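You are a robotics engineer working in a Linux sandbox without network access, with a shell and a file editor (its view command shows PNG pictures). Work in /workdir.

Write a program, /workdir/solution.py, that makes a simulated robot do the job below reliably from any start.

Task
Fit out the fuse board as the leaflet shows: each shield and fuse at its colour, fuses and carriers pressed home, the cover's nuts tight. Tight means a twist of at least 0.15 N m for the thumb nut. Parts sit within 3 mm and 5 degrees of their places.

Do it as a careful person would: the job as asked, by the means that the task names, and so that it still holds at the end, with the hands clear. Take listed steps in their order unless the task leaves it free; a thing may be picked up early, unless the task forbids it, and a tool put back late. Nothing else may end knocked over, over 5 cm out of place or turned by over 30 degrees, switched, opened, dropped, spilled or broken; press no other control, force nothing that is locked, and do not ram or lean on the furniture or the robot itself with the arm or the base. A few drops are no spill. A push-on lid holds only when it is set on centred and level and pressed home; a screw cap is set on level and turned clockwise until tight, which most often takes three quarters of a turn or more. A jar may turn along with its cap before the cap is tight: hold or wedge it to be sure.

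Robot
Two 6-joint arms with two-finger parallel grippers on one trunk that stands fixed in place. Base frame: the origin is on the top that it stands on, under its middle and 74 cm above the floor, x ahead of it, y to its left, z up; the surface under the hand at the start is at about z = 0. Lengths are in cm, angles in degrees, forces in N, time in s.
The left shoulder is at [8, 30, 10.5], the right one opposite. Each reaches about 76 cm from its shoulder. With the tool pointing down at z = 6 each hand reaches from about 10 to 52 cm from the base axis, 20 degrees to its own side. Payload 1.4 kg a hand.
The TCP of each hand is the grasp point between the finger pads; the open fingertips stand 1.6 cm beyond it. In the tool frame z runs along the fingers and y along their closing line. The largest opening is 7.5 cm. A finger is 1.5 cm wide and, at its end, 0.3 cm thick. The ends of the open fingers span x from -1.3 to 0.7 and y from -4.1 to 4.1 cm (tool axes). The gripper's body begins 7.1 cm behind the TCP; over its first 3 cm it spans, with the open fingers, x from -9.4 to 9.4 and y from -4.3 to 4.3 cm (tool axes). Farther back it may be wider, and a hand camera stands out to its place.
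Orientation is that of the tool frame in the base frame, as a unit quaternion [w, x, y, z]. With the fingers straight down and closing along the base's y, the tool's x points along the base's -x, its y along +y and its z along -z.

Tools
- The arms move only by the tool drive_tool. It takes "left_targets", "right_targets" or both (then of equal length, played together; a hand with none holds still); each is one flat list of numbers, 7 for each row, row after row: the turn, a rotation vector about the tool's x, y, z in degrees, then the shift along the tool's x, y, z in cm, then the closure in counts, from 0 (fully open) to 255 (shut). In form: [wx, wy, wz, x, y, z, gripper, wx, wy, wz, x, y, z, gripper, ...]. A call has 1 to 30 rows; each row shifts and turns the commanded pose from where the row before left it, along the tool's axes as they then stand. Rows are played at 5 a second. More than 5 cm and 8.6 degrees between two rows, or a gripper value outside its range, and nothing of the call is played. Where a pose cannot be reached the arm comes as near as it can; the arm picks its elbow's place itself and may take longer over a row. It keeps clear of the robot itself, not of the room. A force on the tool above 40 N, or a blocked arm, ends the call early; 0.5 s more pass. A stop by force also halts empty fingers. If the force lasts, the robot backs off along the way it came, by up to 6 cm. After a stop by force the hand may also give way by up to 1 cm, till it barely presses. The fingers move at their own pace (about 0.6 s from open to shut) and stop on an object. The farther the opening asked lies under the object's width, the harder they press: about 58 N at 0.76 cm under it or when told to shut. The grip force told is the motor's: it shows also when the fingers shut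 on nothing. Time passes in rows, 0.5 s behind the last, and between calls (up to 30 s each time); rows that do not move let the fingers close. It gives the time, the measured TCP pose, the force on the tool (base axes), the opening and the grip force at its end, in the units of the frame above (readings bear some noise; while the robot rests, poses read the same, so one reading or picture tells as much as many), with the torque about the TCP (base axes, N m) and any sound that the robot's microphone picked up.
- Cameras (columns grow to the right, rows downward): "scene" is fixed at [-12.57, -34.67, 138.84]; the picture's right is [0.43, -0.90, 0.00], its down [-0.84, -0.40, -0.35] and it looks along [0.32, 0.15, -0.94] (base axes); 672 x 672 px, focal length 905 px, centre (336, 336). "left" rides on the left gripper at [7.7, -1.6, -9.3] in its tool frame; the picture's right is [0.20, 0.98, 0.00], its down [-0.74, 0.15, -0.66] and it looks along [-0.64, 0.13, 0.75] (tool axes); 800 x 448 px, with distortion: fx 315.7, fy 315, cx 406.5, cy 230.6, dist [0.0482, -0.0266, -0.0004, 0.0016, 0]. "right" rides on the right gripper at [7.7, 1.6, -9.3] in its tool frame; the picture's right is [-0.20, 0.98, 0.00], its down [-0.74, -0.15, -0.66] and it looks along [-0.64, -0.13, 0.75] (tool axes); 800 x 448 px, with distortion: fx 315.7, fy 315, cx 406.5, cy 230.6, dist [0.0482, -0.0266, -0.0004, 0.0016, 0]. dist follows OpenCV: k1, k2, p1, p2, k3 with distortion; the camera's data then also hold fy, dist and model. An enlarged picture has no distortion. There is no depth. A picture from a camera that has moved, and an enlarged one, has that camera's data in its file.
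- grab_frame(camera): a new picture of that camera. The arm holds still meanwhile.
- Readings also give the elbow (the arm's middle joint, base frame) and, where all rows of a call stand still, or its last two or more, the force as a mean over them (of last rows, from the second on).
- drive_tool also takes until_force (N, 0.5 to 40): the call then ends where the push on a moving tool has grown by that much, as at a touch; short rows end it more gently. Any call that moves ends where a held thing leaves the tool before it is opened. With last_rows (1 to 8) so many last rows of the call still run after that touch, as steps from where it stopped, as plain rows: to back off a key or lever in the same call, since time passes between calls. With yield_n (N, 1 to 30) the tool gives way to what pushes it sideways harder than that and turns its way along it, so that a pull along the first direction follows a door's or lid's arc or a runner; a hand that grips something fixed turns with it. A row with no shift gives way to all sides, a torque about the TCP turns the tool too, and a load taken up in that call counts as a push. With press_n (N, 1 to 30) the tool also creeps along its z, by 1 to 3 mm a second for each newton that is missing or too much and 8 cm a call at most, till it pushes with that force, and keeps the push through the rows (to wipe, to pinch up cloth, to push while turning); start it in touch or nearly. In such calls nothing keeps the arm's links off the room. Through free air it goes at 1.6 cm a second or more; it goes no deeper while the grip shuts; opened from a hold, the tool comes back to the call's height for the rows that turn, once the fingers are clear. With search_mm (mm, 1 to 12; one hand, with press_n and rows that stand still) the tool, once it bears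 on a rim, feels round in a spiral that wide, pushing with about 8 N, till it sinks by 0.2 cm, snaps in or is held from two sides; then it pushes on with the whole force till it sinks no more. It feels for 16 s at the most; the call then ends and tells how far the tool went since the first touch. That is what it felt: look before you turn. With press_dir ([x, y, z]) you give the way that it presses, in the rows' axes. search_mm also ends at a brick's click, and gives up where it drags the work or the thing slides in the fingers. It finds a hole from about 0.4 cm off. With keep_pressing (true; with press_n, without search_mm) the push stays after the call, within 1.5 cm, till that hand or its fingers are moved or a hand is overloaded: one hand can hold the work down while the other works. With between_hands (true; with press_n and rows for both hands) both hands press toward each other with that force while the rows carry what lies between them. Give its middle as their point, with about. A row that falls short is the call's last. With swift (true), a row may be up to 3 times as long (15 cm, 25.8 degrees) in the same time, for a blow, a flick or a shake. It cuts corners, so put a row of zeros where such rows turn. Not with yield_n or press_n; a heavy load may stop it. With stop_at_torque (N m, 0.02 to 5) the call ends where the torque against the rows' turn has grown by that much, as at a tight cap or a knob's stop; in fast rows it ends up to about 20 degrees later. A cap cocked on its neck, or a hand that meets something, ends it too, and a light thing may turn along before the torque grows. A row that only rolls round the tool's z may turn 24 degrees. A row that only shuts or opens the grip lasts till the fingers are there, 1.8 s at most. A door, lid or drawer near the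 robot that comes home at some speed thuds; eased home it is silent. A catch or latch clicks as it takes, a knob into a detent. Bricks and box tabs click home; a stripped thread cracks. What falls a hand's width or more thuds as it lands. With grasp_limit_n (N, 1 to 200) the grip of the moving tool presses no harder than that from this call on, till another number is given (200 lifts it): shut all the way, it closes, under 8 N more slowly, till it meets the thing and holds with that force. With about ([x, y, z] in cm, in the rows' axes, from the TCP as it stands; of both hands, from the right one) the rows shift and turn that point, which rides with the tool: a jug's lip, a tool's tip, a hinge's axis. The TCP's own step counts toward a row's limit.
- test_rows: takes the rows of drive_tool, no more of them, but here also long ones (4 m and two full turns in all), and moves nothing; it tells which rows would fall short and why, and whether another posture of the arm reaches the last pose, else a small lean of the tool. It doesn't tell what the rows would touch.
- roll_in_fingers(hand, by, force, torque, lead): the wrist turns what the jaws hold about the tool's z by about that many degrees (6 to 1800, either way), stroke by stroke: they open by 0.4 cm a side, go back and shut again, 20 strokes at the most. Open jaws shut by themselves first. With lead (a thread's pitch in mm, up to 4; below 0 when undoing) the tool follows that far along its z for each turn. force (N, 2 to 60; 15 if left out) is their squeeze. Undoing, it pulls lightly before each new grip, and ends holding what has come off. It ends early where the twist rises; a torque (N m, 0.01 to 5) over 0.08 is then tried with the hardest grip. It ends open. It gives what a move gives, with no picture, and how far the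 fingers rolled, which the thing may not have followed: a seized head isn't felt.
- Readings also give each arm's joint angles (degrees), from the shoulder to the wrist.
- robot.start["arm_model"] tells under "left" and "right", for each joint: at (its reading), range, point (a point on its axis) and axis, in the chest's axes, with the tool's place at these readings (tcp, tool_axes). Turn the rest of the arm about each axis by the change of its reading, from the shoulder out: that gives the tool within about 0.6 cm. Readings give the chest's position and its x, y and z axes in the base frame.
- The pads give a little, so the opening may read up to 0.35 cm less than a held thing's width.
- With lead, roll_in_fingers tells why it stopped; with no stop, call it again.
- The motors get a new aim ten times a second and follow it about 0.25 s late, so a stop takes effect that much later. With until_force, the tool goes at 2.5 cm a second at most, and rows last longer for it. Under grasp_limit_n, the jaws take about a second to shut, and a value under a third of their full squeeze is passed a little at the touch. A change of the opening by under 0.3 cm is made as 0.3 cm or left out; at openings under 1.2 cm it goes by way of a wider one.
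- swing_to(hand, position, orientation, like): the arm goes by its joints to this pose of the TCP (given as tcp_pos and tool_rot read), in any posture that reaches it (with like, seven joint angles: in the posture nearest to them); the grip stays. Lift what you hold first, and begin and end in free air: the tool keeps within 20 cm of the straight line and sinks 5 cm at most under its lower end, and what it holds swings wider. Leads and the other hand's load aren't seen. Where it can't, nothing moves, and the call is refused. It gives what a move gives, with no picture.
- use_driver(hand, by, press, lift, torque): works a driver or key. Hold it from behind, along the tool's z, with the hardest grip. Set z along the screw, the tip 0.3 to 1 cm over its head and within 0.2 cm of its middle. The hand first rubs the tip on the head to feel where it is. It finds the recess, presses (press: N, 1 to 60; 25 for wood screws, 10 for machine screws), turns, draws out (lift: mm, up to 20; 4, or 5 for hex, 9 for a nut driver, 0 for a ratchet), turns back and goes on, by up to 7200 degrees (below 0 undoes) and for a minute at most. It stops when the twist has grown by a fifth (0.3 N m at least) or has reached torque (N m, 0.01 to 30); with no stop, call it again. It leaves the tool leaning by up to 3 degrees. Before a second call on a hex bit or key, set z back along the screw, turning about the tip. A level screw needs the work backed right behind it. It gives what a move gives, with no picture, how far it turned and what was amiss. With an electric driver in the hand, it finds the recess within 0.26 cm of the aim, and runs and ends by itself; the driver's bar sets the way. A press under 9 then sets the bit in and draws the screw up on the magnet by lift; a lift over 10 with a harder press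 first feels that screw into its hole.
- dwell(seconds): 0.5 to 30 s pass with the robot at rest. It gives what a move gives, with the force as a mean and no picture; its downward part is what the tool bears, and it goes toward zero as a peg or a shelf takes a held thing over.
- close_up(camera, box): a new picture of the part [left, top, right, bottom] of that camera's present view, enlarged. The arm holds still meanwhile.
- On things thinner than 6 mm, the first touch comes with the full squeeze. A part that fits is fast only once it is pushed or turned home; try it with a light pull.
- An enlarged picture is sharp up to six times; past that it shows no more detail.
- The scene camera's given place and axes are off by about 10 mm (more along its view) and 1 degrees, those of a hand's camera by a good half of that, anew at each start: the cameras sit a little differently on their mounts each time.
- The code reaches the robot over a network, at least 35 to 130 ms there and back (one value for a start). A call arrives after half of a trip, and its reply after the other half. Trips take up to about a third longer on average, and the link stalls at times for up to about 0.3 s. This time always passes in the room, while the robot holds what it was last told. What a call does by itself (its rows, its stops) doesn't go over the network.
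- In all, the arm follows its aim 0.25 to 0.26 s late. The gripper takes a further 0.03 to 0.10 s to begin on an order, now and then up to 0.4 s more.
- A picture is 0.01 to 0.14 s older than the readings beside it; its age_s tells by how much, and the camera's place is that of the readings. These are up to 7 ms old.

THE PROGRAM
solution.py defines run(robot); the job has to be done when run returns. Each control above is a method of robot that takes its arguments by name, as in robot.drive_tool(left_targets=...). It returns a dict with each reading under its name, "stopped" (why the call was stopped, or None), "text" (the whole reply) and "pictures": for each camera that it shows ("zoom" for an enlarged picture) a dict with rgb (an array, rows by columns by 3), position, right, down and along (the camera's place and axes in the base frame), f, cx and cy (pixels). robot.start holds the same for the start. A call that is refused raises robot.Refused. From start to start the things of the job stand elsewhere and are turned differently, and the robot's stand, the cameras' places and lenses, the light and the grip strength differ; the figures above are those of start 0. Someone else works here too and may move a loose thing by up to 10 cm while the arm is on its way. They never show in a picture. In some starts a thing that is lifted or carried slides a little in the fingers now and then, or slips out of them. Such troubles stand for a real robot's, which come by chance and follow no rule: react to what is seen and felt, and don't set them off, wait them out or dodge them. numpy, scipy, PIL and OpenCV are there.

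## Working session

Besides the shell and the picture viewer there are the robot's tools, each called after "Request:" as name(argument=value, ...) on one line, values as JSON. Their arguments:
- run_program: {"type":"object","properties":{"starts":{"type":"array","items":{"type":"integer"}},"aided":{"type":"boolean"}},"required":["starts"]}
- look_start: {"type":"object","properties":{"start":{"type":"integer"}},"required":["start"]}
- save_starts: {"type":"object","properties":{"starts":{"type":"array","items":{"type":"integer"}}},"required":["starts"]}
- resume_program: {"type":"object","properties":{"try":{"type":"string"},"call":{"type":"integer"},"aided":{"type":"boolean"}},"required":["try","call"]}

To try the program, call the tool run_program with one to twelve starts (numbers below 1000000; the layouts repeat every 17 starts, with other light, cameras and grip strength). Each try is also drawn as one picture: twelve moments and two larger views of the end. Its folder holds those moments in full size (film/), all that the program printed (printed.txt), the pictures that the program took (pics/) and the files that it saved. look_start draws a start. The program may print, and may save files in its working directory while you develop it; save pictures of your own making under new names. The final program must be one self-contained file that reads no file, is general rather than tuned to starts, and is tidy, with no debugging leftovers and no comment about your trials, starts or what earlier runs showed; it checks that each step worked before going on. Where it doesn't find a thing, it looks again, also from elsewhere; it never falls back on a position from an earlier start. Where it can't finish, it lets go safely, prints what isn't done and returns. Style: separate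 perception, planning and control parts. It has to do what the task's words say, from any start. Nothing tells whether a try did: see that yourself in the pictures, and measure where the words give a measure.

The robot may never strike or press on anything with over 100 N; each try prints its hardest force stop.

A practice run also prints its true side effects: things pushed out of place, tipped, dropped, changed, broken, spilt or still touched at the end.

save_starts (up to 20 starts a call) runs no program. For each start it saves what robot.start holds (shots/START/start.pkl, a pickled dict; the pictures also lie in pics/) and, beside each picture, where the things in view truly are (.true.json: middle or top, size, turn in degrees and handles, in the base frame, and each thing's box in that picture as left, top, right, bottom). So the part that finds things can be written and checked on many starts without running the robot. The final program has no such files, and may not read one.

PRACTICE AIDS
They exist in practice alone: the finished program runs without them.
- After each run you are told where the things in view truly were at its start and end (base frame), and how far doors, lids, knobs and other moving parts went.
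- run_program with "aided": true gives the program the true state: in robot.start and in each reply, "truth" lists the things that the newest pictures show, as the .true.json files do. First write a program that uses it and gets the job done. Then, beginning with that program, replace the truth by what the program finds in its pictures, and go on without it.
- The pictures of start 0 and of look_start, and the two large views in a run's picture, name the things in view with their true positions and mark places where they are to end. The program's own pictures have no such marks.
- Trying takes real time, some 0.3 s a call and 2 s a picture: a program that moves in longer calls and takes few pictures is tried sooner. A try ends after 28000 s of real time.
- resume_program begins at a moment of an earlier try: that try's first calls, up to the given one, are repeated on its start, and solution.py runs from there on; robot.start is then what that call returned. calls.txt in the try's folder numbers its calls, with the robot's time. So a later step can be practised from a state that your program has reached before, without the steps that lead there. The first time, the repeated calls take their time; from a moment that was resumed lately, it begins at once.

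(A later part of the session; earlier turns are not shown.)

```bash
cd /workdir && cat src/60_job.py
```

```text
# ======================================================================================
# The job
# ======================================================================================

LIGHT_SQUEEZE, SQUEEZE, HARDEST_SQUEEZE = 18, 40, 200
SNUG, TIGHT = 0.12, 0.35    # twists as they are read, with the joints' friction in them
MOST_TURNS = 9
LIGHT_PUSH, PUSH, HARD_PUSH = 18, 26, 31
FLEX = 0.07    # how far the arm bends at a light touch
ATTEMPTS = 16
# Where to try, along the board's axes, when a thing catches on its way down; it is lined up anew for each round.
ROUNDS = [(0.08, 0.1) * np.array(offsets) for offsets in (
    [(0, 0)],
    [(1, 0), (-1, 0), (0, 0), (2, 0), (-2, 0)],
    [(0.5, 1), (-0.5, -1), (1.5, 0), (-1.5, 0), (-0.5, 1), (0.5, -1)],
    [(3, 0), (-3, 0), (0, 2), (0, -2), (0, 0)],
    [(2, 1), (-2, -1), (2, -1), (-2, 1), (4.5, 0), (-4.5, 0)])]


class Job:
    """Goes through the leaflet's steps, checks each one, and tries again where one goes wrong."""

    def __init__(self, robot):
        self.robot, calibration = robot, Calibration()
        self.arms = [Arm(robot, side, calibration) for side in ("left", "right")]
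        self.world = World(calibration)
        self.scout = Scout(robot, self.world, self.arms)
        self.planner = Planner(self.world, self.arms)
        self.search = None

    @property
    def holder(self):
        return next((arm for arm in self.arms if arm.held), None)

    def go(self, arm, goal):
        if np.abs(arm.posture - goal).max() > 1.5:
            arm.traverse(self.planner.route(arm, goal))

    def park(self, but=None):
        for arm in self.arms:
            if arm is not but and not arm.parked:
                self.go(arm, PARKED)

    def travel(self, arm, goal):
        """Parks the other arm, then takes this one to a posture."""
        if goal is None:
            raise Setback("the %s arm doesn't reach that far" % arm.side)
        self.park(arm)
        self.go(arm, goal)

    # Finding things

    def survey(self):
        for arm in self.arms:
            arm.get_in_step()
            arm.follow([swung(0), PARKED], rest=2)
            self.scout.fingers(arm)
        views = [self.scout.overview()]
        for arm in self.arms:
            arm.follow([swung(35)])
        views.append(self.scout.overview())
        for arm in self.arms:
            arm.follow([PARKED])
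            arm.open_to(WIDEST)
        seen = sight_board(views)
        found = seen if seen.score > 0.55 else best_of([seen, sight_board(self.look_about())])
        if not found.score:
            raise Setback("the board can't be found")
        self.world.calibration.set_board(found.pose)
        for arm in sorted(self.arms, key=lambda each: norm(found.pose[:3, 3] - each.kin.foot)):
            self.calibrate(arm)
        if found is seen:
            self.scout.align(views, seen.pose)
        leaflet = sight_leaflet(views, self.world.board)
        if leaflet.score < 0.5:
            leaflet = best_of([leaflet, sight_leaflet(self.look_about(), self.world.board)])
        self.world.leaflet = leaflet.pose
        for view in views:
            self.world.observe(view)

    def look_about(self):
        """Wide views of the table ahead from both hands."""
        views = []
        for arm in self.arms:
            for azimuth in (-40, 0, 40):
                arm.follow([lookout(arm, azimuth, 22, 0)], rest=2)
                views.append(arm.look())
            arm.follow([PARKED])
        return views

    def calibrate(self, arm):
        """Looks at the board from three sides, and from more where it doesn't show well, to learn the arm's errors."""
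        towards, seen = self.world.board[:3, 3] - arm.kin.foot, 0
        for aside, yaw in ((0, 0), (-20, 40), (20, -40), (-10, 20), (10, -20), (-25, 60), (25, -60)):
            if seen < 3:
                arm.follow([lookout(arm, bearing(towards) + aside, np.clip(norm(towards) - 8, 18, 25), yaw)], rest=2)
                try:
                    self.scout.board(arm, doubt=1.5 if seen else 4, enough=0.7)
                    seen += 1
                except Setback as setback:
                    print("Looking again:", setback)
        arm.follow([PARKED])
        if not seen:
            raise Setback("the %s hand doesn't see the board" % arm.side)

    def searches(self, near):
        """Looks for loose things from one place after another, beginning round a place where one was."""
        for arm in self.arms:
            if near is not None and norm(arm.tool[:3, 3] - near) < 25:
                self.scout.everything(arm)
                yield
        board = self.world.board[:3, 3]
        nearest = min(self.arms, key=lambda arm: norm(board - arm.kin.foot))
        for yaw in (0, 50) if near is not None and norm((near - board)[:2]) < 20 else ():
            self.travel(nearest, lookout(nearest, bearing(board - nearest.kin.foot), np.clip(norm(board - nearest.kin.foot) - 6, 18, 25), yaw))
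            self.scout.board_top(nearest)
            yield
        for angle in (-80, 35, -25):
            for arm in self.arms:
                self.go(arm, swung(angle))
            self.world.observe(self.scout.overview())
            yield
        for arm in sorted(self.arms, key=lambda each: norm(each.kin.foot - (board if near is None else near))):
            for azimuth, radius, yaw in ((65, 19, -85), (5, 19, -85), (-50, 22, 0), (-65, 19, 85), (-5, 19, 85), (50, 22, 0), (0, 22, 0)):
                self.travel(arm, lookout(arm, azimuth, radius, yaw))
                self.scout.everything(arm)
                yield

    def find(self, kind):
        """The loose things of a kind; searches if none is known, and after a false find goes on from there."""
        lost = self.world.loose(kind)
        while not any(thing.score > 0.2 for thing in self.world.loose(kind)):
            self.search = self.search or self.searches(lost[0].place if lost else None)
            if next(self.search, "done"):
                self.search = None
                self.world.misses.clear()
                raise Setback("the %s can't be found" % kind.name)
        return [thing for thing in self.world.loose(kind) if thing.score > 0.2]

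    # Taking things and laying them down

    def fetch(self, seat):
        """Takes a thing for a seat, or first the fuse that lies on it."""
        things = self.find(seat.kind)
        if self.planner.robot_near(np.array([thing.place for thing in things]), 16):
            self.park()
        thing, move = self.planner.choose(things, seat)
        for lap in range(4):
            arm = move.arm
            self.travel(arm, self.planner.backed_off(arm, taking_pose(thing.pose, move.grip), LOOK_HEIGHT))
            arm.open_to(move.opening)
            expected, ready = taking_pose(thing.pose, move.grip), thing.ready
            self.scout.beside_board(arm, thing)
            self.scout.surroundings(arm, thing.place, thing.kind.half.max() + 6)
            if not self.scout.thing(arm, thing, 1.5, anew=True):
                self.world.miss(thing)
                raise Setback("the %s isn't where it was" % thing.kind.name)
            burden, pose = self.world.burden(thing), taking_pose(thing.pose, move.grip)
            if burden:
                thing, move = self.planner.choose([burden], None)
            elif thing.ready != ready or lean_cost(pose) == NEVER or lap < 2 and not self.planner.still_good(thing, move):
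                thing, move = self.planner.choose([thing], seat if thing.kind is seat.kind else None)
            elif close(pose, expected, 2.5, 25):
                try:
                    return self.take(thing, move)
                except Setback:
                    self.planner.avoid(arm, taking_pose(thing.pose, move.grip), 14)
                    raise

    def take(self, thing, move):
        arm, name = move.arm, thing.kind.name
        for _ in range(4):
            ready = raised(taking_pose(thing.pose, move.grip), READY)
            if close(arm.tool, ready, 0.25, 3):
                break
            arm.settle(ready, 0.15, 2)
            if not self.scout.thing(arm, thing, 0.8):
                thing.score = 0
                raise Setback("the %s has gone" % name)
        pose = self.reach_round(arm, thing, move.grip)
        if pose is not None:
            fuse, skew = thing.kind.family == "fuse", move.grip.skew
            tool = arm.shut_at(pose, SQUEEZE, 0.06 + 0.15 * thing.kind.height if fuse else 0.3)
            excess = arm.opening - move.grip.width
            if -0.4 < excess < (0.06 + 0.02 * abs(skew) if fuse else 0.3 + 0.06 * abs(skew)):
                askew = bool(skew) and excess > 0.15
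                arm.take_hold(thing, inverse(tool) @ stepped(thing.pose, (0, 0, 0, 0, 0, 0 if askew else skew)), askew)
                self.search = None
                arm.glide(ready, 0.6)
                if not self.scout.held(arm):
                    raise Setback("the %s has left the hand" % name)
                return
            arm.open_to(move.opening)
        arm.glide(ready)
        raise Setback("the fingers didn't get hold of the %s" % name)

    @staticmethod
    def reach_round(arm, thing, grip):
        """Brings the open fingers down round a thing. Gives the pose to shut them at, or None if they are held up.

        Beside a fuse they feel for the table, to get their depth right.
        """
        pose, eye = taking_pose(thing.pose, grip), (arm.tool @ arm.mount)[:3, 3]
        if thing.kind.family == "fuse" and thing.on_table:
            table = raised(pose, -carry(pose, finger_points(2.0))[:, 2].min())
            arm.settle(raised(table, 0.7), 0.1, 1)
            early = arm.lower(raised(table, -1.5), give=0.55) - 1.5 + FLEX
            if early > 0.8:
                return None
            thing.pose = shifted(thing.pose, (eye - thing.place) * early / (eye - thing.place)[2])
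            pose = taking_pose(thing.pose, grip)
            arm.glide(pose, 0.7)
            return pose
        arm.settle(raised(pose, 1.2), 0.1, 1)
        arm.glide(pose, 0.35)
        stays = arm.tool[2, 3] - pose[2, 3]
        return None if stays > 0.6 else raised(pose, stays if stays > 0.3 else 0)

    def let_go(self, arm, play, lift):
        thing, pose = arm.held, arm.tool @ arm.hold
        arm.open_to(arm.opening + play)
        thing.take(Fit(pose, None, 0.9))
        arm.held, thing.held = None, False
        arm.rise(lift)
        return thing

    def lay_down(self, arm):
        """Lays the held thing on a bare place from which it can be taken to its seat."""
        thing = arm.held
        seat = next(seat for seat in seats() if seat.kind is thing.kind and seat.name not in self.world.filled)
        for _ in range(3):
            cost, pose = self.planner.setting_down(arm, thing, inverse(arm.hold), arm.opening, seat)
            if pose is None:
                raise Setback("there is no place to lay the %s" % thing.kind.name)
            self.travel(arm, self.planner.backed_off(arm, pose @ levelled(thing.kind, inverse(arm.hold)), LOOK_HEIGHT))
            self.scout.surroundings(arm, pose[:3, 3], thing.kind.half.max() + 5)
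            if clearance(carry(pose, skin(thing.kind)), self.planner.soft_bodies()) > 0.5:
                break
        self.scout.held(arm)
        pose = pose @ levelled(thing.kind, inverse(arm.hold))
        pose = raised(pose, -carry(pose, arm.points())[:, 2].min())
        arm.glide(raised(pose, 1.2), 1.2)
        arm.lower(raised(pose, -0.8))
        self.let_go(arm, 1.0, READY)
        thing.pose = settled(thing.kind, thing.pose)

    # Fitting things

    def bring(self, arm, seat):
        """Carries the held thing over its seat. Gives its pose on the board, or None if the grip doesn't suit."""
        grip = inverse(arm.hold)
        cost, home = self.planner.seating(arm, seat, grip, arm.opening, self.planner.hard_bodies())
        if cost == NEVER or arm.askew or arm.held.toppled:
            return None
        self.travel(arm, arm.kin.solve(raised(home @ levelled(seat.kind, grip), seat.entry + 0.6)))
        return inverse(self.world.board) @ home

    def line_up(self, arm, seat, home, height):
        """Brings the held thing to a height right over its home, by eye. Gives the tool's pose for home."""
        for _ in range(4):
            board = self.scout.board(arm, home[:3, 3])
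            if not self.scout.held(arm):
                raise Setback("the %s has left the hand" % seat.kind.name)
            pose = board @ home @ levelled(seat.kind, inverse(arm.hold))
            lined_up = close(arm.tool, raised(pose, height), 0.25, 1.5)
            arm.settle(raised(pose, height))
            if lined_up:
                break
        return pose

    def feel_in(self, arm, seat, home, enough, push=0):
        """Lowers the held thing to within enough of its home, trying a little to each side where it catches.

        A push fit gets its push once the thing is that far down.
        """
        for offsets in ROUNDS:
            pose, height = self.line_up(arm, seat, home, seat.entry), seat.entry
            for offset in offsets:
                aim = shifted(pose, self.world.board[:3, :2] @ offset)
                arm.settle(raised(aim, height), 0.04)
                stays = arm.lower(raised(aim, -0.1)) - 0.1
                if push and stays < enough:
                    arm.push_down(push)
                    stays = arm.tool[2, 3] - aim[2, 3]
                if stays < (0.3 if push else enough):
                    return
                height = stays + 0.45
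                arm.glide(raised(arm.tool, 0.45), 0.4)
            arm.glide(raised(arm.tool, seat.entry - height))
        raise Setback("the %s won't go on" % seat.kind.name)

    def is_home(self, arm, thing, home):
        """Looks whether a thing is home, from other places too if it doesn't show well."""
        start, thing.score = arm.tool, 0
        for yaw, back in ((0, 0), (35, 3), (-35, 3), (0, 7)):
            posture = self.planner.backed_off(arm, stepped(start, (0, 0, 0, 0, 0, yaw)), back) if back else arm.posture
            if posture is not None:
                self.go(arm, posture)
                off = self.scout.seated(arm, thing, home)
                if off is not None:
                    height, angle = (0.11, 14) if thing.kind.family == "fuse" else (0.28, 4.5)
                    home_already = norm(off[:3]) < 0.28 and off[2] < height and norm(off[3:]) < angle
                    if home_already or thing.score > 0.8:
                        return home_already
        return False

    def confirm(self, arm, thing, seat, home):
        if not self.is_home(arm, thing, home):
            raise Setback("the %s isn't home" % seat.name)
        self.world.fit_in(thing, seat, home)

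    def press_home(self, arm, thing, seat, home):
        """Pushes a thing that sits in its seat home with the fingertips, till it is seen to be there."""
        yaw = bearing(arm.tool[:3, 1]) - 90
        for force in (PUSH, HARD_PUSH, HARD_PUSH):
            if thing.score == 0 or norm((thing.place - carry(self.world.board, home[:3, 3]))[:2]) > 1.0:
                break
            tips = self.planner.pressing(arm, thing.place + Z * seat.kind.height, yaw)
            arm.glide(raised(tips, 0.9))
            arm.open_to(0)
            arm.settle(raised(tips, 0.25))
            arm.push_down(force)
            arm.glide(raised(tips, 1.5))
            arm.open_to(2 * seat.kind.half[1] + 2)
            if self.is_home(arm, thing, home):
                return self.world.fit_in(thing, seat, home)
        raise Setback("the %s isn't home" % seat.name)

    def put_shield(self, arm, seat, home):
        self.feel_in(arm, seat, home, 0.35)
        self.confirm(arm, self.let_go(arm, 1.0, 3.8), seat, home)

    def put_fuse(self, arm, seat, home):
        """The clips leave no room for the fingers: the fuse is started in them and pushed home with the fingertips."""
        self.start_fuse(arm, seat, home)
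        self.press_home(arm, self.let_go(arm, 0.9, 0.9 + seat.kind.height), seat, home)

    def start_fuse(self, arm, seat, home):
        """Feels for the top of the clips, then pushes the held fuse in till the fingertips meet them."""
        top = mouth(seat.kind)
        pose = self.line_up(arm, seat, home, seat.entry)
        self.scout.deepen(arm, np.clip(arm.lower(raised(pose, top - 1.2), 0.2) - 1.2 + FLEX, -0.7, 0.5))
        along = 0
        for _ in range(4):
            arm.glide(raised(arm.tool, 0.7), 0.4)
            aim = shifted(self.line_up(arm, seat, home, top + 0.55), self.world.board[:3, 1] * along)
            for height in (0.3, 0.1):
                arm.settle(raised(aim, top + height), 0.035)
            arm.push_down(LIGHT_PUSH)
            off = self.scout.seated(arm, arm.held, home)
            if off is not None:
                if off[2] < top - 0.3 or off[2] < top + 0.05 and abs(off[1]) < 0.06:
                    return
                along = np.clip(along - 0.7 * off[1], -0.15, 0.15)
        raise Setback("the %s won't start in its clips" % seat.name)

    def put_carrier(self, arm, seat, home):
        self.feel_in(arm, seat, home, 1.0, PUSH)
        self.press_home(arm, self.let_go(arm, 1.4, 2.6), seat, home)

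    def put_cover(self, arm, seat, home):
        self.feel_in(arm, seat, home, 0.9)
        self.confirm(arm, self.let_go(arm, 1.4, 5), seat, home)

    def put_nut(self, arm, seat, home):
        self.level_nut(arm, seat, shifted(home, (-0.36 * home[0, 3], 0, 0)))
        self.feel_in(arm, seat._replace(entry=1.1), raised(home, THREAD), 0.27)
        place, thing = (arm.tool @ arm.hold)[:3, 3] - Z * THREAD, self.let_go(arm, 1.2, 0)
        for _ in range(3):
            tight = arm.manages(self.screw_down, arm, place)
            arm.open_to(4.5)
            arm.rise(2.2)
            if self.is_home(arm, thing, home) and tight:
                return self.world.fit_in(thing, seat, home)
            place = carry(self.world.board, home[:3, 3])
            if thing.score == 0 or norm((thing.place - place)[:2]) > 0.5:
                break
            place[:2] = thing.place[:2]
        raise Setback("the %s doesn't get tight" % seat.name)

    def screw_down(self, arm, place):
        """Turns a nut with a light grip, stroke by stroke, till it is snug, and then tight."""
        first, last = self.planner.stroke(arm, place)
        for turned in np.arange(0, MOST_TURNS * 360, max(norm(step_between(first, last)[3:]), 30)):
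            self.grip_nut(arm, raised(first, 0.2 * (turned < 720)), LIGHT_SQUEEZE)
            snug = not arm.manages(arm.glide, raised(last, -0.1)) or arm.twist > SNUG
            if (snug or turned > (MOST_TURNS - 2) * 360) and self.tighten(arm, first, last):
                return
        raise Setback("the nut doesn't get tight")

    def level_nut(self, arm, seat, perch):
        """Stands the nut on the cover and takes it anew, so that it sits level and at a known depth in the fingers."""
        pose = self.line_up(arm, seat, perch, seat.entry)
        arm.lower(raised(pose, -1.1), 0.25)
        nut = arm.tool @ arm.hold
        place = np.r_[nut[:2, 3], (pose @ arm.hold)[2, 3]]
        self.grip_nut(arm, nut_grip(place, bearing(arm.tool[:3, 1]) - 90), SQUEEZE)
        arm.hold, arm.droop = inverse(arm.tool) @ upright(place, bearing(nut[:3, 0])), None
        arm.rise(seat.entry)

    @staticmethod
    def grip_nut(arm, pose, squeeze):
        arm.open_to(3.4)
        arm.glide(pose)
        if norm(step_between(arm.tool, pose)[:3]) > 0.15:
            arm.get_in_step()
            arm.settle(pose, 0.08, 2)
        arm.shut(squeeze)
        if not 1.7 < arm.opening < 2.6:
            arm.open_to(4.5)
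            raise Setback("the fingers didn't shut on the nut as they should")

    def tighten(self, arm, first, last):
        """Turns a nut on in small steps with the hardest grip. Tells whether it has got tight."""
        share, most = 4 / norm(step_between(first, last)[3:]), 0
        for _ in range(4):
            self.grip_nut(arm, first, HARDEST_SQUEEZE)
            for step in range(1, 9):
                went_on = arm.manages(arm.glide, blend(first, last, min(1, step * share)))
                most = max(most, arm.twist)
                if most > TIGHT:
                    return True
                if not went_on:
                    break
            if most < SNUG:
                break
        return most > 0.8 * TIGHT

    # Going through the steps

    def recover(self):
        """Gets the arms back under control and clear, and notes a thing that has left the hand."""
        for arm in self.arms:
            if not arm.in_step:
                arm.get_in_step()
            if arm.held and not self.scout.held(arm):
                self.let_go(arm, 1.0, 0).score = 0
            if not arm.parked:
                arm.rise(3)

    def fill(self, seat):
        """Goes on till a seat has its thing."""
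        for attempt in range(ATTEMPTS):
            try:
                if attempt:
                    self.recover()
                if self.holder is None:
                    self.fetch(seat)
                arm = self.holder
                if arm is not None:
                    arm.tries += 1
                    home = self.bring(arm, seat) if arm.held.kind is seat.kind and arm.tries <= 2 else None
                    if home is not None:
                        return getattr(self, "put_" + seat.kind.family)(arm, seat, home)
                    self.lay_down(arm)
            except Setback as setback:
                print("Trying again:", setback)
                self.world.upset.add(seat.kind)
        raise Setback("the %s couldn't be fitted" % seat.name)

    def stand_clear(self):
        """Lays down what is still held and parks the arms."""
        for arm in self.arms:
            try:
                if arm.held:
                    self.lay_down(arm)
                self.go(arm, PARKED)
            except Setback as setback:
                print("Not parked:", setback)


def run(robot):
    job = Job(robot)
    try:
        job.survey()
        for seat in seats():
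            job.fill(seat)
    except Setback as setback:
        print("Stopped:", setback)
    job.stand_clear()
    undone = [seat.name for seat in seats() if seat.name not in job.world.filled]
    print("Not done: " + ", ".join(undone) if undone else "The fuse board is fitted out.")
```

```bash
cd /workdir && cat dev/res.json && echo && cat dev/harness.py && cat solution.py | head -5
```

```text
[["/workdir/runs/046_start69/cp_redcarrier.pkl", 1], ["/workdir/runs/059_start100/cp_leftnut.pkl", 1], ["/workdir/runs/062_start114/cp_bluefuse.pkl", 1, 530, 603.8], ["/workdir/runs/062_start113/cp_whitefuse.pkl", 1]]
import sol, os, pickle, time, sys
from sol import *
np.set_printoptions(precision=2,suppress=True,linewidth=220)
S=dict(n=0,calls=0,truth=None,robot=None,last=None,pics=True)
LOG=open('log.txt','a')
def log(*a): print('[%d]'%S['calls'],*a,file=LOG,flush=True)
class Spy:
    def __init__(s,r): s.r=r; s.start=r.start; s.Refused=r.Refused
    def __getattr__(s,n):
        f=getattr(s.r,n)
        def g(**k):
            o=f(**k); S['calls']+=1; S['last']=o
            if o.get('truth') is not None: S['truth']=o['truth']
            if o.get('sound') or o.get('stopped'): log('   ..',n,'sound:',o.get('sound'),'stopped:',o.get('stopped'),o.get('left_ft_force'),o.get('right_ft_force'))
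            elif any(w in o['text'] for w in('click','thud','crack','sound')): log('   ..',n,[l for l in o['text'].split('\n') if any(w in l for w in('click','thud','crack','sound'))])
            return o
        return g
FITS=[]
_fit=sol.fit
def fit_(views,shape,*a,**k):
    f=_fit(views,shape,*a,**k); FITS.append((views,shape,f,k.get('blocks',a[3] if len(a)>3 else ()),[v.pose for v in views])); return f
sol.fit=fit_
def snap(tag,view,items=()):
    if not S['pics']: return
    os.makedirs('dbg',exist_ok=True); im=np.ascontiguousarray(view.raw[...,::-1])
    for shape,pose,blocks in items:
        for u in view.pixels(carry(pose,view.contour(shape,pose,blocks).points)): cv2.circle(im,tuple(u.round().astype(int).tolist()),1,(255,0,255),-1)
    cv2.putText(im,'%d %s'%(S['calls'],tag),(5,22),0,.7,(0,255,255),2); S['n']+=1
    cv2.imwrite('dbg/%04d_%02d_%s.jpg'%(S['calls'],S['n']%100,tag.split()[0]),im,[1,85])
def wrap_scout(name):
    f=getattr(Scout,name)
    def g(self,arm,*a,**k):
        FITS.clear()
        try: return f(self,arm,*a,**k)
        finally:
            if name=='thing': FITS[:]=[x for x in FITS if x[1] in a[0].kind.looks+[a[0].kind.toppled_shape]]
            if FITS:
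                views,shape,b,blocks,poses=max([x for x in FITS if name=='board' or x[1] is not BOARD.shape] or FITS,key=lambda x:x[2].score)
                for v,p in zip(views,poses):
                    keep=v.pose; v.pose=p; snap('%s %.2f'%(name,b.score),v,[(shape,b.pose,blocks)]); v.pose=keep
                extra=''
                with open('fits.pkl','ab') as fh: pickle.dump((name,S['calls'],arm.side,next((k.name for k in LOOSE+[BOARD] if k.shape is shape),None),[(cv2.imencode('.png',v.raw)[1],v.focal,v.centre+.5,p,v.blocks) for v,p in zip(views,poses)],b,blocks,arm.tool,arm.opening),fh)
                if name=='board': extra='off %s'%step_between(self.world.board,views[0].pose@inverse(poses[0])@b.pose)+' B %s'%self.world.calibration.state[36:]
                if name=='thing': extra='%s -> %s %.0f %.0f %.2f'%(a[0].kind.name,a[0].place,slope(a[0].pose),bearing(a[0].pose[:3,0]),a[0].score)
                if name=='held': extra='grip %s w %.2f'%(np.r_[inverse(arm.hold)[:3,3],turn_of(DOWN.T@inverse(arm.hold)[:3,:3])],arm.opening)
                log('  ',name,arm.side[0],'%.2f'%b.score,b.pose[:3,3],'slope %.1f'%slope(b.pose),'yaw %.1f'%bearing(b.pose[:3,0]),extra)
    setattr(Scout,name,g)
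for n in('board','thing','held','seated'): wrap_scout(n)
def true(name,near=None):
    tt=[t for t in S['truth'] or [] if t['name']==name]
    if near is not None and tt: tt=[min(tt,key=lambda t:norm(np.array(t['centre'])-near))]
    return [(t['centre'],t.get('yaw',t.get('turn')),t.get('tilt'),t.get('foot_top_z')) for t in tt]
NAME=lambda k:{'shield':k.colour+' fuse shield','fuse':k.colour+' cartridge fuse','carrier':'fuse carrier','cover':'fuse cover','nut':'thumb nut','rest':'fuse rest'}[k.family]
def checkpoint(job,tag):
    keep=job.robot
    for o in (job,job.scout,*job.arms): o.robot=None
    pickle.dump((job,S['calls'],keep.start,[LOOSE.index(t.kind) for t in job.world.things]),open('cp_%s.pkl'%tag,'wb'))
    for o in (job,job.scout,*job.arms): o.robot=keep
    log('checkpoint',tag)
def restore(path,robot):
    job,S['calls'],start,kinds=pickle.load(open(path,'rb')); r=Spy(robot); r.start=start
    for o in (job,job.scout,*job.arms): o.robot=r
    for t,k in zip(job.world.things,kinds): t.kind=LOOSE[k]
    for a in job.arms: a.__dict__.setdefault('askew',False); a.__dict__.setdefault('usual_lag',{way: np.array([0.2, 0.45, 0.5, 0.45, 0.25, 0.35]) for way in (-1, 1)})
    job.world.misses=[]; job.search=None; job.world.__dict__.setdefault('upset',set()); job.world.upset={k for k in LOOSE if k.name in {u.name for u in job.world.upset}}
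    return job

sol.ATTEMPTS=6
sol.print=lambda *a: log('!!',*a)
_obs=World.observe
def obs(self,view,*a,**k):
    before={t:(t.place.copy(),t.score) for t in self.things}; t0=time.time(); _obs(self,view,*a,**k)
    ch=['%s %s %.2f'%(t.kind.name,t.place.round(1).tolist(),t.score) for t in self.loose() if t not in before or norm(before[t][0]-t.place)>1 or abs(before[t][1]-t.score)>.3]
    snap('observe',view,[(t.kind.shape,t.pose,()) for t in self.known()]); log('   observe %.1fs'%(time.time()-t0),'; '.join(ch))
World.observe=obs
_choose=Planner.choose
def choose(self,*a):
    t,m=_choose(self,*a); log('   choose',t.kind.name,t.place,m.arm.side,'cost %.1f'%m.cost,'open %.1f'%m.opening,'skew',m.grip.skew,'lean %.0f'%(180-slope(t.pose@m.grip.pose)),'direct' if m.goal is not None else 'relay'); return t,m
Planner.choose=choose

_vi=View.__init__
def vi(self,rgb,*a,**k): _vi(self,rgb,*a,**k); self.raw=rgb
View.__init__=vi

def wrap_arm(name):
    f=getattr(Arm,name)
    def g(self,*a,**k):
        o=f(self,*a,**k); log('   %s'%name,'' if o is None else '%.2f'%o,'z %.2f'%self.tool[2,3],'F',self.force,'w',self.opening); return o
    setattr(Arm,name,g)
for n in('lower','press','shut'): wrap_arm(n)
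_follow=Arm.follow
def follow(self,path,pace=3.5,*a,**k):
    a0,j0=self.aim+self.push,self.joints
    _follow(self,path,pace,*a,**k)
    with open('lag.pkl','ab') as fh: pickle.dump((S['calls'],self.side,a0,j0,self.aim,self.joints,self.heading,self.held.kind.name if self.held else None,[sys._getframe(i).f_code.co_name for i in range(1,6)],step_between(self.kin.pose(path[-1]),self.tool)),fh)
Arm.follow=follow
_seated=Scout.seated
def seated(self,arm,thing,home):
    o=_seated(self,arm,thing,home); log('>> seated',thing.kind.name,o,true(NAME(thing.kind),carry(self.world.board,home[:3,3]))); return o
Scout.seated=seated
_tighten=Job.tighten
def tighten(self,arm,*a):
    t0=arm.twist; TW.clear(); o=_tighten(self,arm,*a); log('   tighten',t0,'->',TW,o); return o
Job.tighten=tighten

TW=[]
_glide=Arm.glide
def glide(self,*a,**k):
    try: return _glide(self,*a,**k)
    finally: TW.append(self.twist if self.closure==255 else '|'); del TW[:-80]
Arm.glide=glide
_screw=Job.screw_down
def screw(self,arm,place):
    TW.clear()
    try: return _screw(self,arm,place)
    finally: pass
Job.screw_down=screw
_tg=Job.tighten
def tg(self,arm,*a):
    log('   strokes',[t for t in TW if t!='|']); return _tg(self,arm,*a)
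Job.tighten=tg
import sys; sys.path.insert(0,'/workdir/dev')
from harness import *
import json
_fill=Job.fill
def fill(self,seat):
```

Request:
resume_program(try="046_start69", call=1135, aided=true)

```text
start 69: the program ran to its end; ended at 1885 s after 614 calls; force stops 0; side effects: none; picture: runs/063_start69/film.png
truly, at the start (base frame, cm): white fuse shield middle [42.6, 10.2, 0.5], turned -86.0 degrees; blue fuse shield middle [34.9, -2.0, 0.5], turned 43.0 degrees; red fuse shield middle [50.5, 12.5, 0.5], turned -61.0 degrees; green fuse shield middle [33.3, 6.9, 0.5], turned -78.0 degrees; fuse cover middle [46.2, -58.4, 2.6], turned 81.0 degrees; white cartridge fuse middle [41.5, 3.0, 0.3], turned -107.0 degrees; blue cartridge fuse middle [13.8, -1.8, 0.5], turned 152.0 degrees; red cartridge fuse middle [34.3, 15.0, 0.6], turned -24.0 degrees; green cartridge fuse middle [17.9, 7.2, 0.8], turned 84.0 degrees; fuse carrier middle [19.4, -34.0, 1.6], turned -138.0 degrees; fuse carrier middle [22.1, -51.1, 1.6], turned 168.0 degrees; fuse carrier middle [29.5, -49.5, 1.6], turned -128.0 degrees; fuse carrier middle [14.8, -59.7, 1.6], turned -39.0 degrees; thumb nut middle [42.1, 26.5, 0.7], turned 63.0 degrees; thumb nut middle [10.6, 14.1, 0.7], turned 119.0 degrees; fuse board leaflet middle [62.6, -23.6, 13.3], turned -80.0 degrees
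truly, at the end (base frame, cm): white fuse shield middle [32.5, -14.8, 4.7], turned -90.0 degrees; blue fuse shield middle [32.4, -18.3, 4.7], turned 90.0 degrees; red fuse shield middle [32.5, -21.7, 4.7], turned 90.0 degrees; green fuse shield middle [32.4, -25.0, 4.7], turned -90.0 degrees; fuse cover middle [46.3, -58.4, 2.6], turned 81.0 degrees; white cartridge fuse middle [32.5, -14.9, 6.5], turned -90.0 degrees; green cartridge fuse middle [32.5, -25.1, 7.0], turned -90.0 degrees; fuse carrier middle [32.5, -18.3, 6.8], turned 90.0 degrees; fuse carrier middle [32.5, -21.7, 6.8], turned 90.0 degrees; fuse carrier middle [22.9, -52.2, 1.6], turned -117.0 degrees; fuse carrier middle [32.5, -14.9, 6.8], turned 90.0 degrees; thumb nut middle [42.1, 26.5, 0.7], turned 63.0 degrees; thumb nut middle [10.6, 14.1, 0.7], turned 119.0 degrees
["[1380] !! Trying again: the carrier won't go on", "[1613] !! Trying again: the carrier won't go on", "[1746] !! Stopped the green carrier couldn't be fitted"]
```

```bash
cd /workdir && cut -c1-200 runs/063_start69/log.txt | grep -v "lower\|observe" | head -120
```

```text
[1135] == green carrier
[1147]    choose carrier [ 36.48 -47.9    1.59] right cost 0.3 open 6.2 skew 0 lean 0 direct
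[1152]    thing r 0.72 [ 36.5  -48.06   2.18] slope 0.9 yaw -15.4 carrier -> [ 36.54 -48.07   2.03] 0 -15 0.72
[1155]    thing r 0.74 [ 36.6  -48.11   1.64] slope 0.6 yaw -15.3 carrier -> [ 36.6  -48.11   1.62] 0 -15 0.74
[1161]    shut  z 3.29 F [-1.49  0.97  0.18] w 4.58
[1163]    held r 0.87 [ 36.84 -48.18   3.26] slope 0.6 yaw -15.5 grip [-0.32 -0.03  1.98 -0.57  0.16  0.17] w 4.58
[1169]    board r 0.85 [ 32.31 -20.51  -0.15] slope 0.3 yaw -90.6 off [ 0.03  0.03 -0.11 -0.13 -0.17 -0.05] B [ 32.26 -20.44 -90.52]
[1170]    held r 0.79 [ 32.02 -26.78  10.5 ] slope 44.5 yaw -90.3 grip [-0.38  0.01  1.99 -0.01 -1.05  0.5 ] w 4.58
[1175]    board r 0.88 [ 32.27 -20.45  -0.13] slope 0.2 yaw -90.5 off [ 0.    0.02 -0.1  -0.16 -0.09  0.01] B [ 32.26 -20.44 -90.52]
[1176]    held r 0.69 [ 32.36 -26.41  10.49] slope 46.3 yaw -92.7 grip [-0.32 -0.03  1.96 -0.33 -0.2   0.29] w 4.58
[1185]    board r 0.87 [ 32.31 -20.46  -0.09] slope 0.2 yaw -90.5 off [ 0.01  0.03 -0.07 -0.09 -0.11  0.  ] B [ 32.27 -20.44 -90.51]
[1186]    held r 0.83 [ 32.08 -26.72   9.82] slope 44.9 yaw -90.3 grip [-0.31 -0.03  1.97 -0.36  0.03  0.34] w 4.58
[1191]    board r 0.88 [ 32.28 -20.41  -0.09] slope 0.2 yaw -90.5 off [-0.02  0.02 -0.07 -0.11 -0.1   0.  ] B [ 32.27 -20.44 -90.51]
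[1192]    held r 0.79 [ 32.34 -26.72   9.97] slope 44.8 yaw -90.6 grip [-0.36 -0.01  1.98 -0.2  -0.67  0.38] w 4.58
[1233]    board r 0.88 [ 32.3  -20.45  -0.08] slope 0.2 yaw -90.5 off [ 0.01  0.02 -0.06 -0.12 -0.08 -0.01] B [ 32.27 -20.44 -90.5 ]
[1234]    held r 0.69 [ 32.41 -25.35   9.93] slope 0.8 yaw -90.7 grip [-0.32 -0.03  1.97 -0.37 -0.01  0.31] w 4.58
[1239]    board r 0.88 [ 32.26 -20.42  -0.11] slope 0.2 yaw -90.5 off [-0.02 -0.   -0.09 -0.13 -0.12  0.  ] B [ 32.28 -20.44 -90.5 ]
[1240]    held r 0.83 [ 32.43 -26.68  10.12] slope 44.9 yaw -91.0 grip [-0.34 -0.02  1.97 -0.38 -0.34  0.32] w 4.58
[1286]    board r 0.88 [ 32.29 -20.38  -0.04] slope 0.1 yaw -90.3 off [-0.04  0.01 -0.03 -0.03 -0.07  0.11] B [ 32.28 -20.44 -90.5 ]
[1287]    held r 0.66 [ 31.92 -25.6   10.02] slope 0.6 yaw -90.7 grip [-0.31 -0.03  1.96 -0.27 -0.    0.38] w 4.58
[1292]    board r 0.89 [ 32.29 -20.43  -0.03] slope 0.1 yaw -90.5 off [-0.01  0.01 -0.02 -0.08 -0.05  0.01] B [ 32.28 -20.44 -90.5 ]
[1293]    held r 0.79 [ 32.14 -26.69   9.97] slope 44.9 yaw -90.3 grip [-0.35 -0.01  1.97 -0.13 -0.5   0.45] w 4.58
[1332]    board r 0.88 [ 32.3  -20.44  -0.02] slope 0.1 yaw -90.5 off [-0.    0.02 -0.02 -0.06 -0.09 -0.02] B [ 32.28 -20.44 -90.49]
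[1333]    held r 0.69 [ 32.27 -25.57   9.96] slope 1.1 yaw -90.3 grip [-0.4   0.02  1.99  0.34 -1.3   0.7 ] w 4.58
[1380] !! Trying again: the carrier won't go on
[1381]    held r 0.67 [ 31.94 -25.18  10.1 ] slope 1.3 yaw -90.9 grip [-0.34 -0.01  1.97 -0.18 -0.34  0.42] w 4.58
[1386]    board r 0.85 [ 32.31 -20.42  -0.04] slope 0.1 yaw -90.5 off [-0.01  0.02 -0.03 -0.04 -0.04 -0.01] B [ 32.28 -20.44 -90.49]
[1387]    held r 0.70 [ 32.16 -26.54  10.64] slope 45.8 yaw -92.4 grip [-0.35 -0.01  1.97 -0.15 -0.51  0.47] w 4.58
[1391]    board r 0.88 [ 32.27 -20.43  -0.06] slope 0.2 yaw -90.4 off [-0.01  0.   -0.04 -0.12 -0.04  0.04] B [ 32.28 -20.44 -90.49]
[1392]    held r 0.69 [ 32.3  -25.53  10.08] slope 0.3 yaw -90.8 grip [-0.37  0.    1.98  0.05 -0.85  0.56] w 4.58
[1406]    board r 0.88 [ 32.3  -20.49  -0.01] slope 0.1 yaw -90.6 off [ 0.04  0.01 -0.01 -0.06  0.   -0.08] B [ 32.28 -20.44 -90.49]
[1407]    held r 0.71 [ 31.94 -25.53   9.94] slope 0.7 yaw -90.2 grip [-0.36  0.    1.98  0.19 -0.72  0.67] w 4.58
[1412]    board r 0.89 [ 32.3  -20.45  -0.05] slope 0.1 yaw -90.4 off [ 0.01  0.01 -0.04 -0.04 -0.11  0.06] B [ 32.28 -20.44 -90.49]
[1413]    held r 0.69 [ 32.21 -25.62  10.07] slope 0.7 yaw -90.7 grip [-0.34 -0.01  1.97 -0.1  -0.4   0.48] w 4.58
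[1449]    board r 0.89 [ 32.28 -20.41   0.02] slope 0.0 yaw -90.4 off [-0.02  0.    0.02 -0.01 -0.04  0.07] B [ 32.28 -20.44 -90.49]
[1450]    held r 0.71 [ 32.34 -25.3   10.25] slope 1.2 yaw -90.2 grip [-0.41  0.03  2.    0.38 -1.44  0.73] w 4.58
[1499]    board r 0.89 [ 32.29 -20.44  -0.01] slope 0.1 yaw -90.5 off [ 0.    0.01 -0.01 -0.02 -0.06 -0.02] B [ 32.28 -20.44 -90.49]
[1500]    held r 0.67 [ 31.91 -25.52  10.16] slope 1.6 yaw -90.6 grip [-0.32 -0.02  1.96 -0.12 -0.09  0.47] w 4.58
[1505]    board r 0.88 [ 32.29 -20.37   0.01] slope 0.1 yaw -90.3 off [-0.05  0.    0.01  0.   -0.12  0.13] B [ 32.28 -20.44 -90.49]
[1506]    held r 0.79 [ 32.24 -26.71  10.06] slope 44.8 yaw -90.2 grip [-0.44  0.05  2.    0.79 -1.97  0.97] w 4.58
[1511]    board r 0.88 [ 32.26 -20.45  -0.02] slope 0.1 yaw -90.5 off [ 0.01 -0.01 -0.02 -0.05 -0.02  0.  ] B [ 32.28 -20.44 -90.49]
[1512]    held r 0.69 [ 32.36 -25.48  10.17] slope 1.7 yaw -91.0 grip [-0.33 -0.01  1.97 -0.03 -0.29  0.49] w 4.58
[1517]    board r 0.87 [ 32.3  -20.44  -0.04] slope 0.1 yaw -90.5 off [-0.    0.01 -0.03 -0.11 -0.03 -0.05] B [ 32.28 -20.44 -90.49]
[1518]    held r 0.79 [ 32.33 -26.69  10.03] slope 44.9 yaw -90.5 grip [-0.4   0.02  1.99  0.2  -1.2   0.63] w 4.58
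[1560]    board r 0.89 [ 32.3  -20.44   0.01] slope 0.0 yaw -90.5 off [-0.    0.01  0.01 -0.03 -0.01  0.  ] B [ 32.28 -20.44 -90.49]
[1561]    held r 0.67 [ 32.05 -25.54   9.87] slope 0.3 yaw -90.3 grip [-0.39  0.02  1.99  0.45 -1.12  0.8 ] w 4.58
[1566]    board r 0.87 [ 32.25 -20.46  -0.  ] slope 0.1 yaw -90.4 off [ 0.01 -0.02  0.   -0.01 -0.08  0.04] B [ 32.28 -20.44 -90.49]
[1567]    held r 0.69 [ 32.33 -25.45  10.17] slope 0.9 yaw -90.6 grip [-0.34 -0.01  1.97 -0.06 -0.39  0.51] w 4.58
[1613] !! Trying again: the carrier won't go on
[1614]    held r 0.71 [ 31.85 -25.37   9.46] slope 1.3 yaw -90.7 grip [-0.6   0.14  2.25 -0.79 -0.06  0.02] w 4.58
[1621]    held r 0.91 [ 21.96 -52.93   8.05] slope 0.8 yaw 0.6 grip [-0.58  0.15  2.23 -0.15 -0.29  0.56] w 4.58
[1630]    choose carrier [ 22.07 -53.14   1.59] right cost 0.3 open 6.2 skew 0 lean 0 direct
[1635]    thing r 0.97 [ 22.11 -53.02   1.61] slope 89.7 yaw 68.0 carrier -> [ 22.22 -53.05   1.36] 90 -87 0.97
[1635]    choose carrier [ 22.22 -53.05   1.36] right cost 3.1 open 6.2 skew 0 lean 40 relay
[1640]    thing r 0.96 [ 22.27 -53.06   1.74] slope 90.0 yaw 91.6 carrier -> [ 22.79 -53.17   1.36] 90 89 0.96
[1643]    thing r 0.96 [ 22.29 -53.03   1.59] slope 90.0 yaw 89.5 carrier -> [ 22.86 -53.16   1.36] 90 -90 0.96
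[1647]    shut  z 2.24 F [-0.08 -0.18  0.3 ] w 4.6
[1664]    choose carrier [ 22.07 -53.14   1.59] right cost 0.3 open 6.2 skew 0 lean 0 direct
[1670]    thing r 0.97 [ 22.45 -53.27   1.89] slope 179.4 yaw 40.6 carrier -> [ 22.59 -53.21   1.59] 180 41 1.07
[1670]    choose carrier [ 22.59 -53.21   1.59] right cost 3.1 open 6.2 skew 0 lean 40 relay
[1677]    thing r 0.95 [ 22.61 -53.04   1.91] slope 1.2 yaw 40.2 carrier -> [ 22.6  -53.05   1.81] 0 40 0.95
[1677]    choose carrier [ 22.6  -53.05   1.81] right cost 0.3 open 6.2 skew 0 lean 0 direct
[1684]    thing r 0.97 [ 22.49 -53.27   1.85] slope 179.3 yaw 40.7 carrier -> [ 22.6  -53.22   1.59] 180 41 1.07
[1684]    choose carrier [ 22.6  -53.22   1.59] right cost 3.1 open 6.2 skew 0 lean 40 relay
[1691]    thing r 0.95 [ 22.6  -53.06   1.82] slope 1.1 yaw 40.1 carrier -> [ 22.53 -52.99   1.59] 180 40 0.95
[1693]    thing r 0.75 [ 22.51 -52.98   1.76] slope 177.6 yaw 40.1 carrier -> [ 22.5  -52.96   1.59] 180 40 0.75
[1696]    shut  z 2.44 F [ 0.46  0.05 -0.03] w 4.6
[1716]    choose carrier [ 18.15 -55.11   1.36] right cost 3.4 open 6.2 skew 0 lean 40 relay
[1724]    thing r 0.89 [ 17.96 -55.04   1.81] slope 90.8 yaw -144.5 carrier -> [ 17.96 -55.1    1.36] 90 -68 0.85
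[1726]    thing r 0.93 [ 17.89 -55.07   1.43] slope 90.8 yaw 59.5 carrier -> [ 17.89 -55.08   1.36] 90 -53 0.93
[1732]    shut  z 2.22 F [-1.01  0.8   0.13] w 4.6
[1746] !! Stopped the green carrier couldn't be fitted
```

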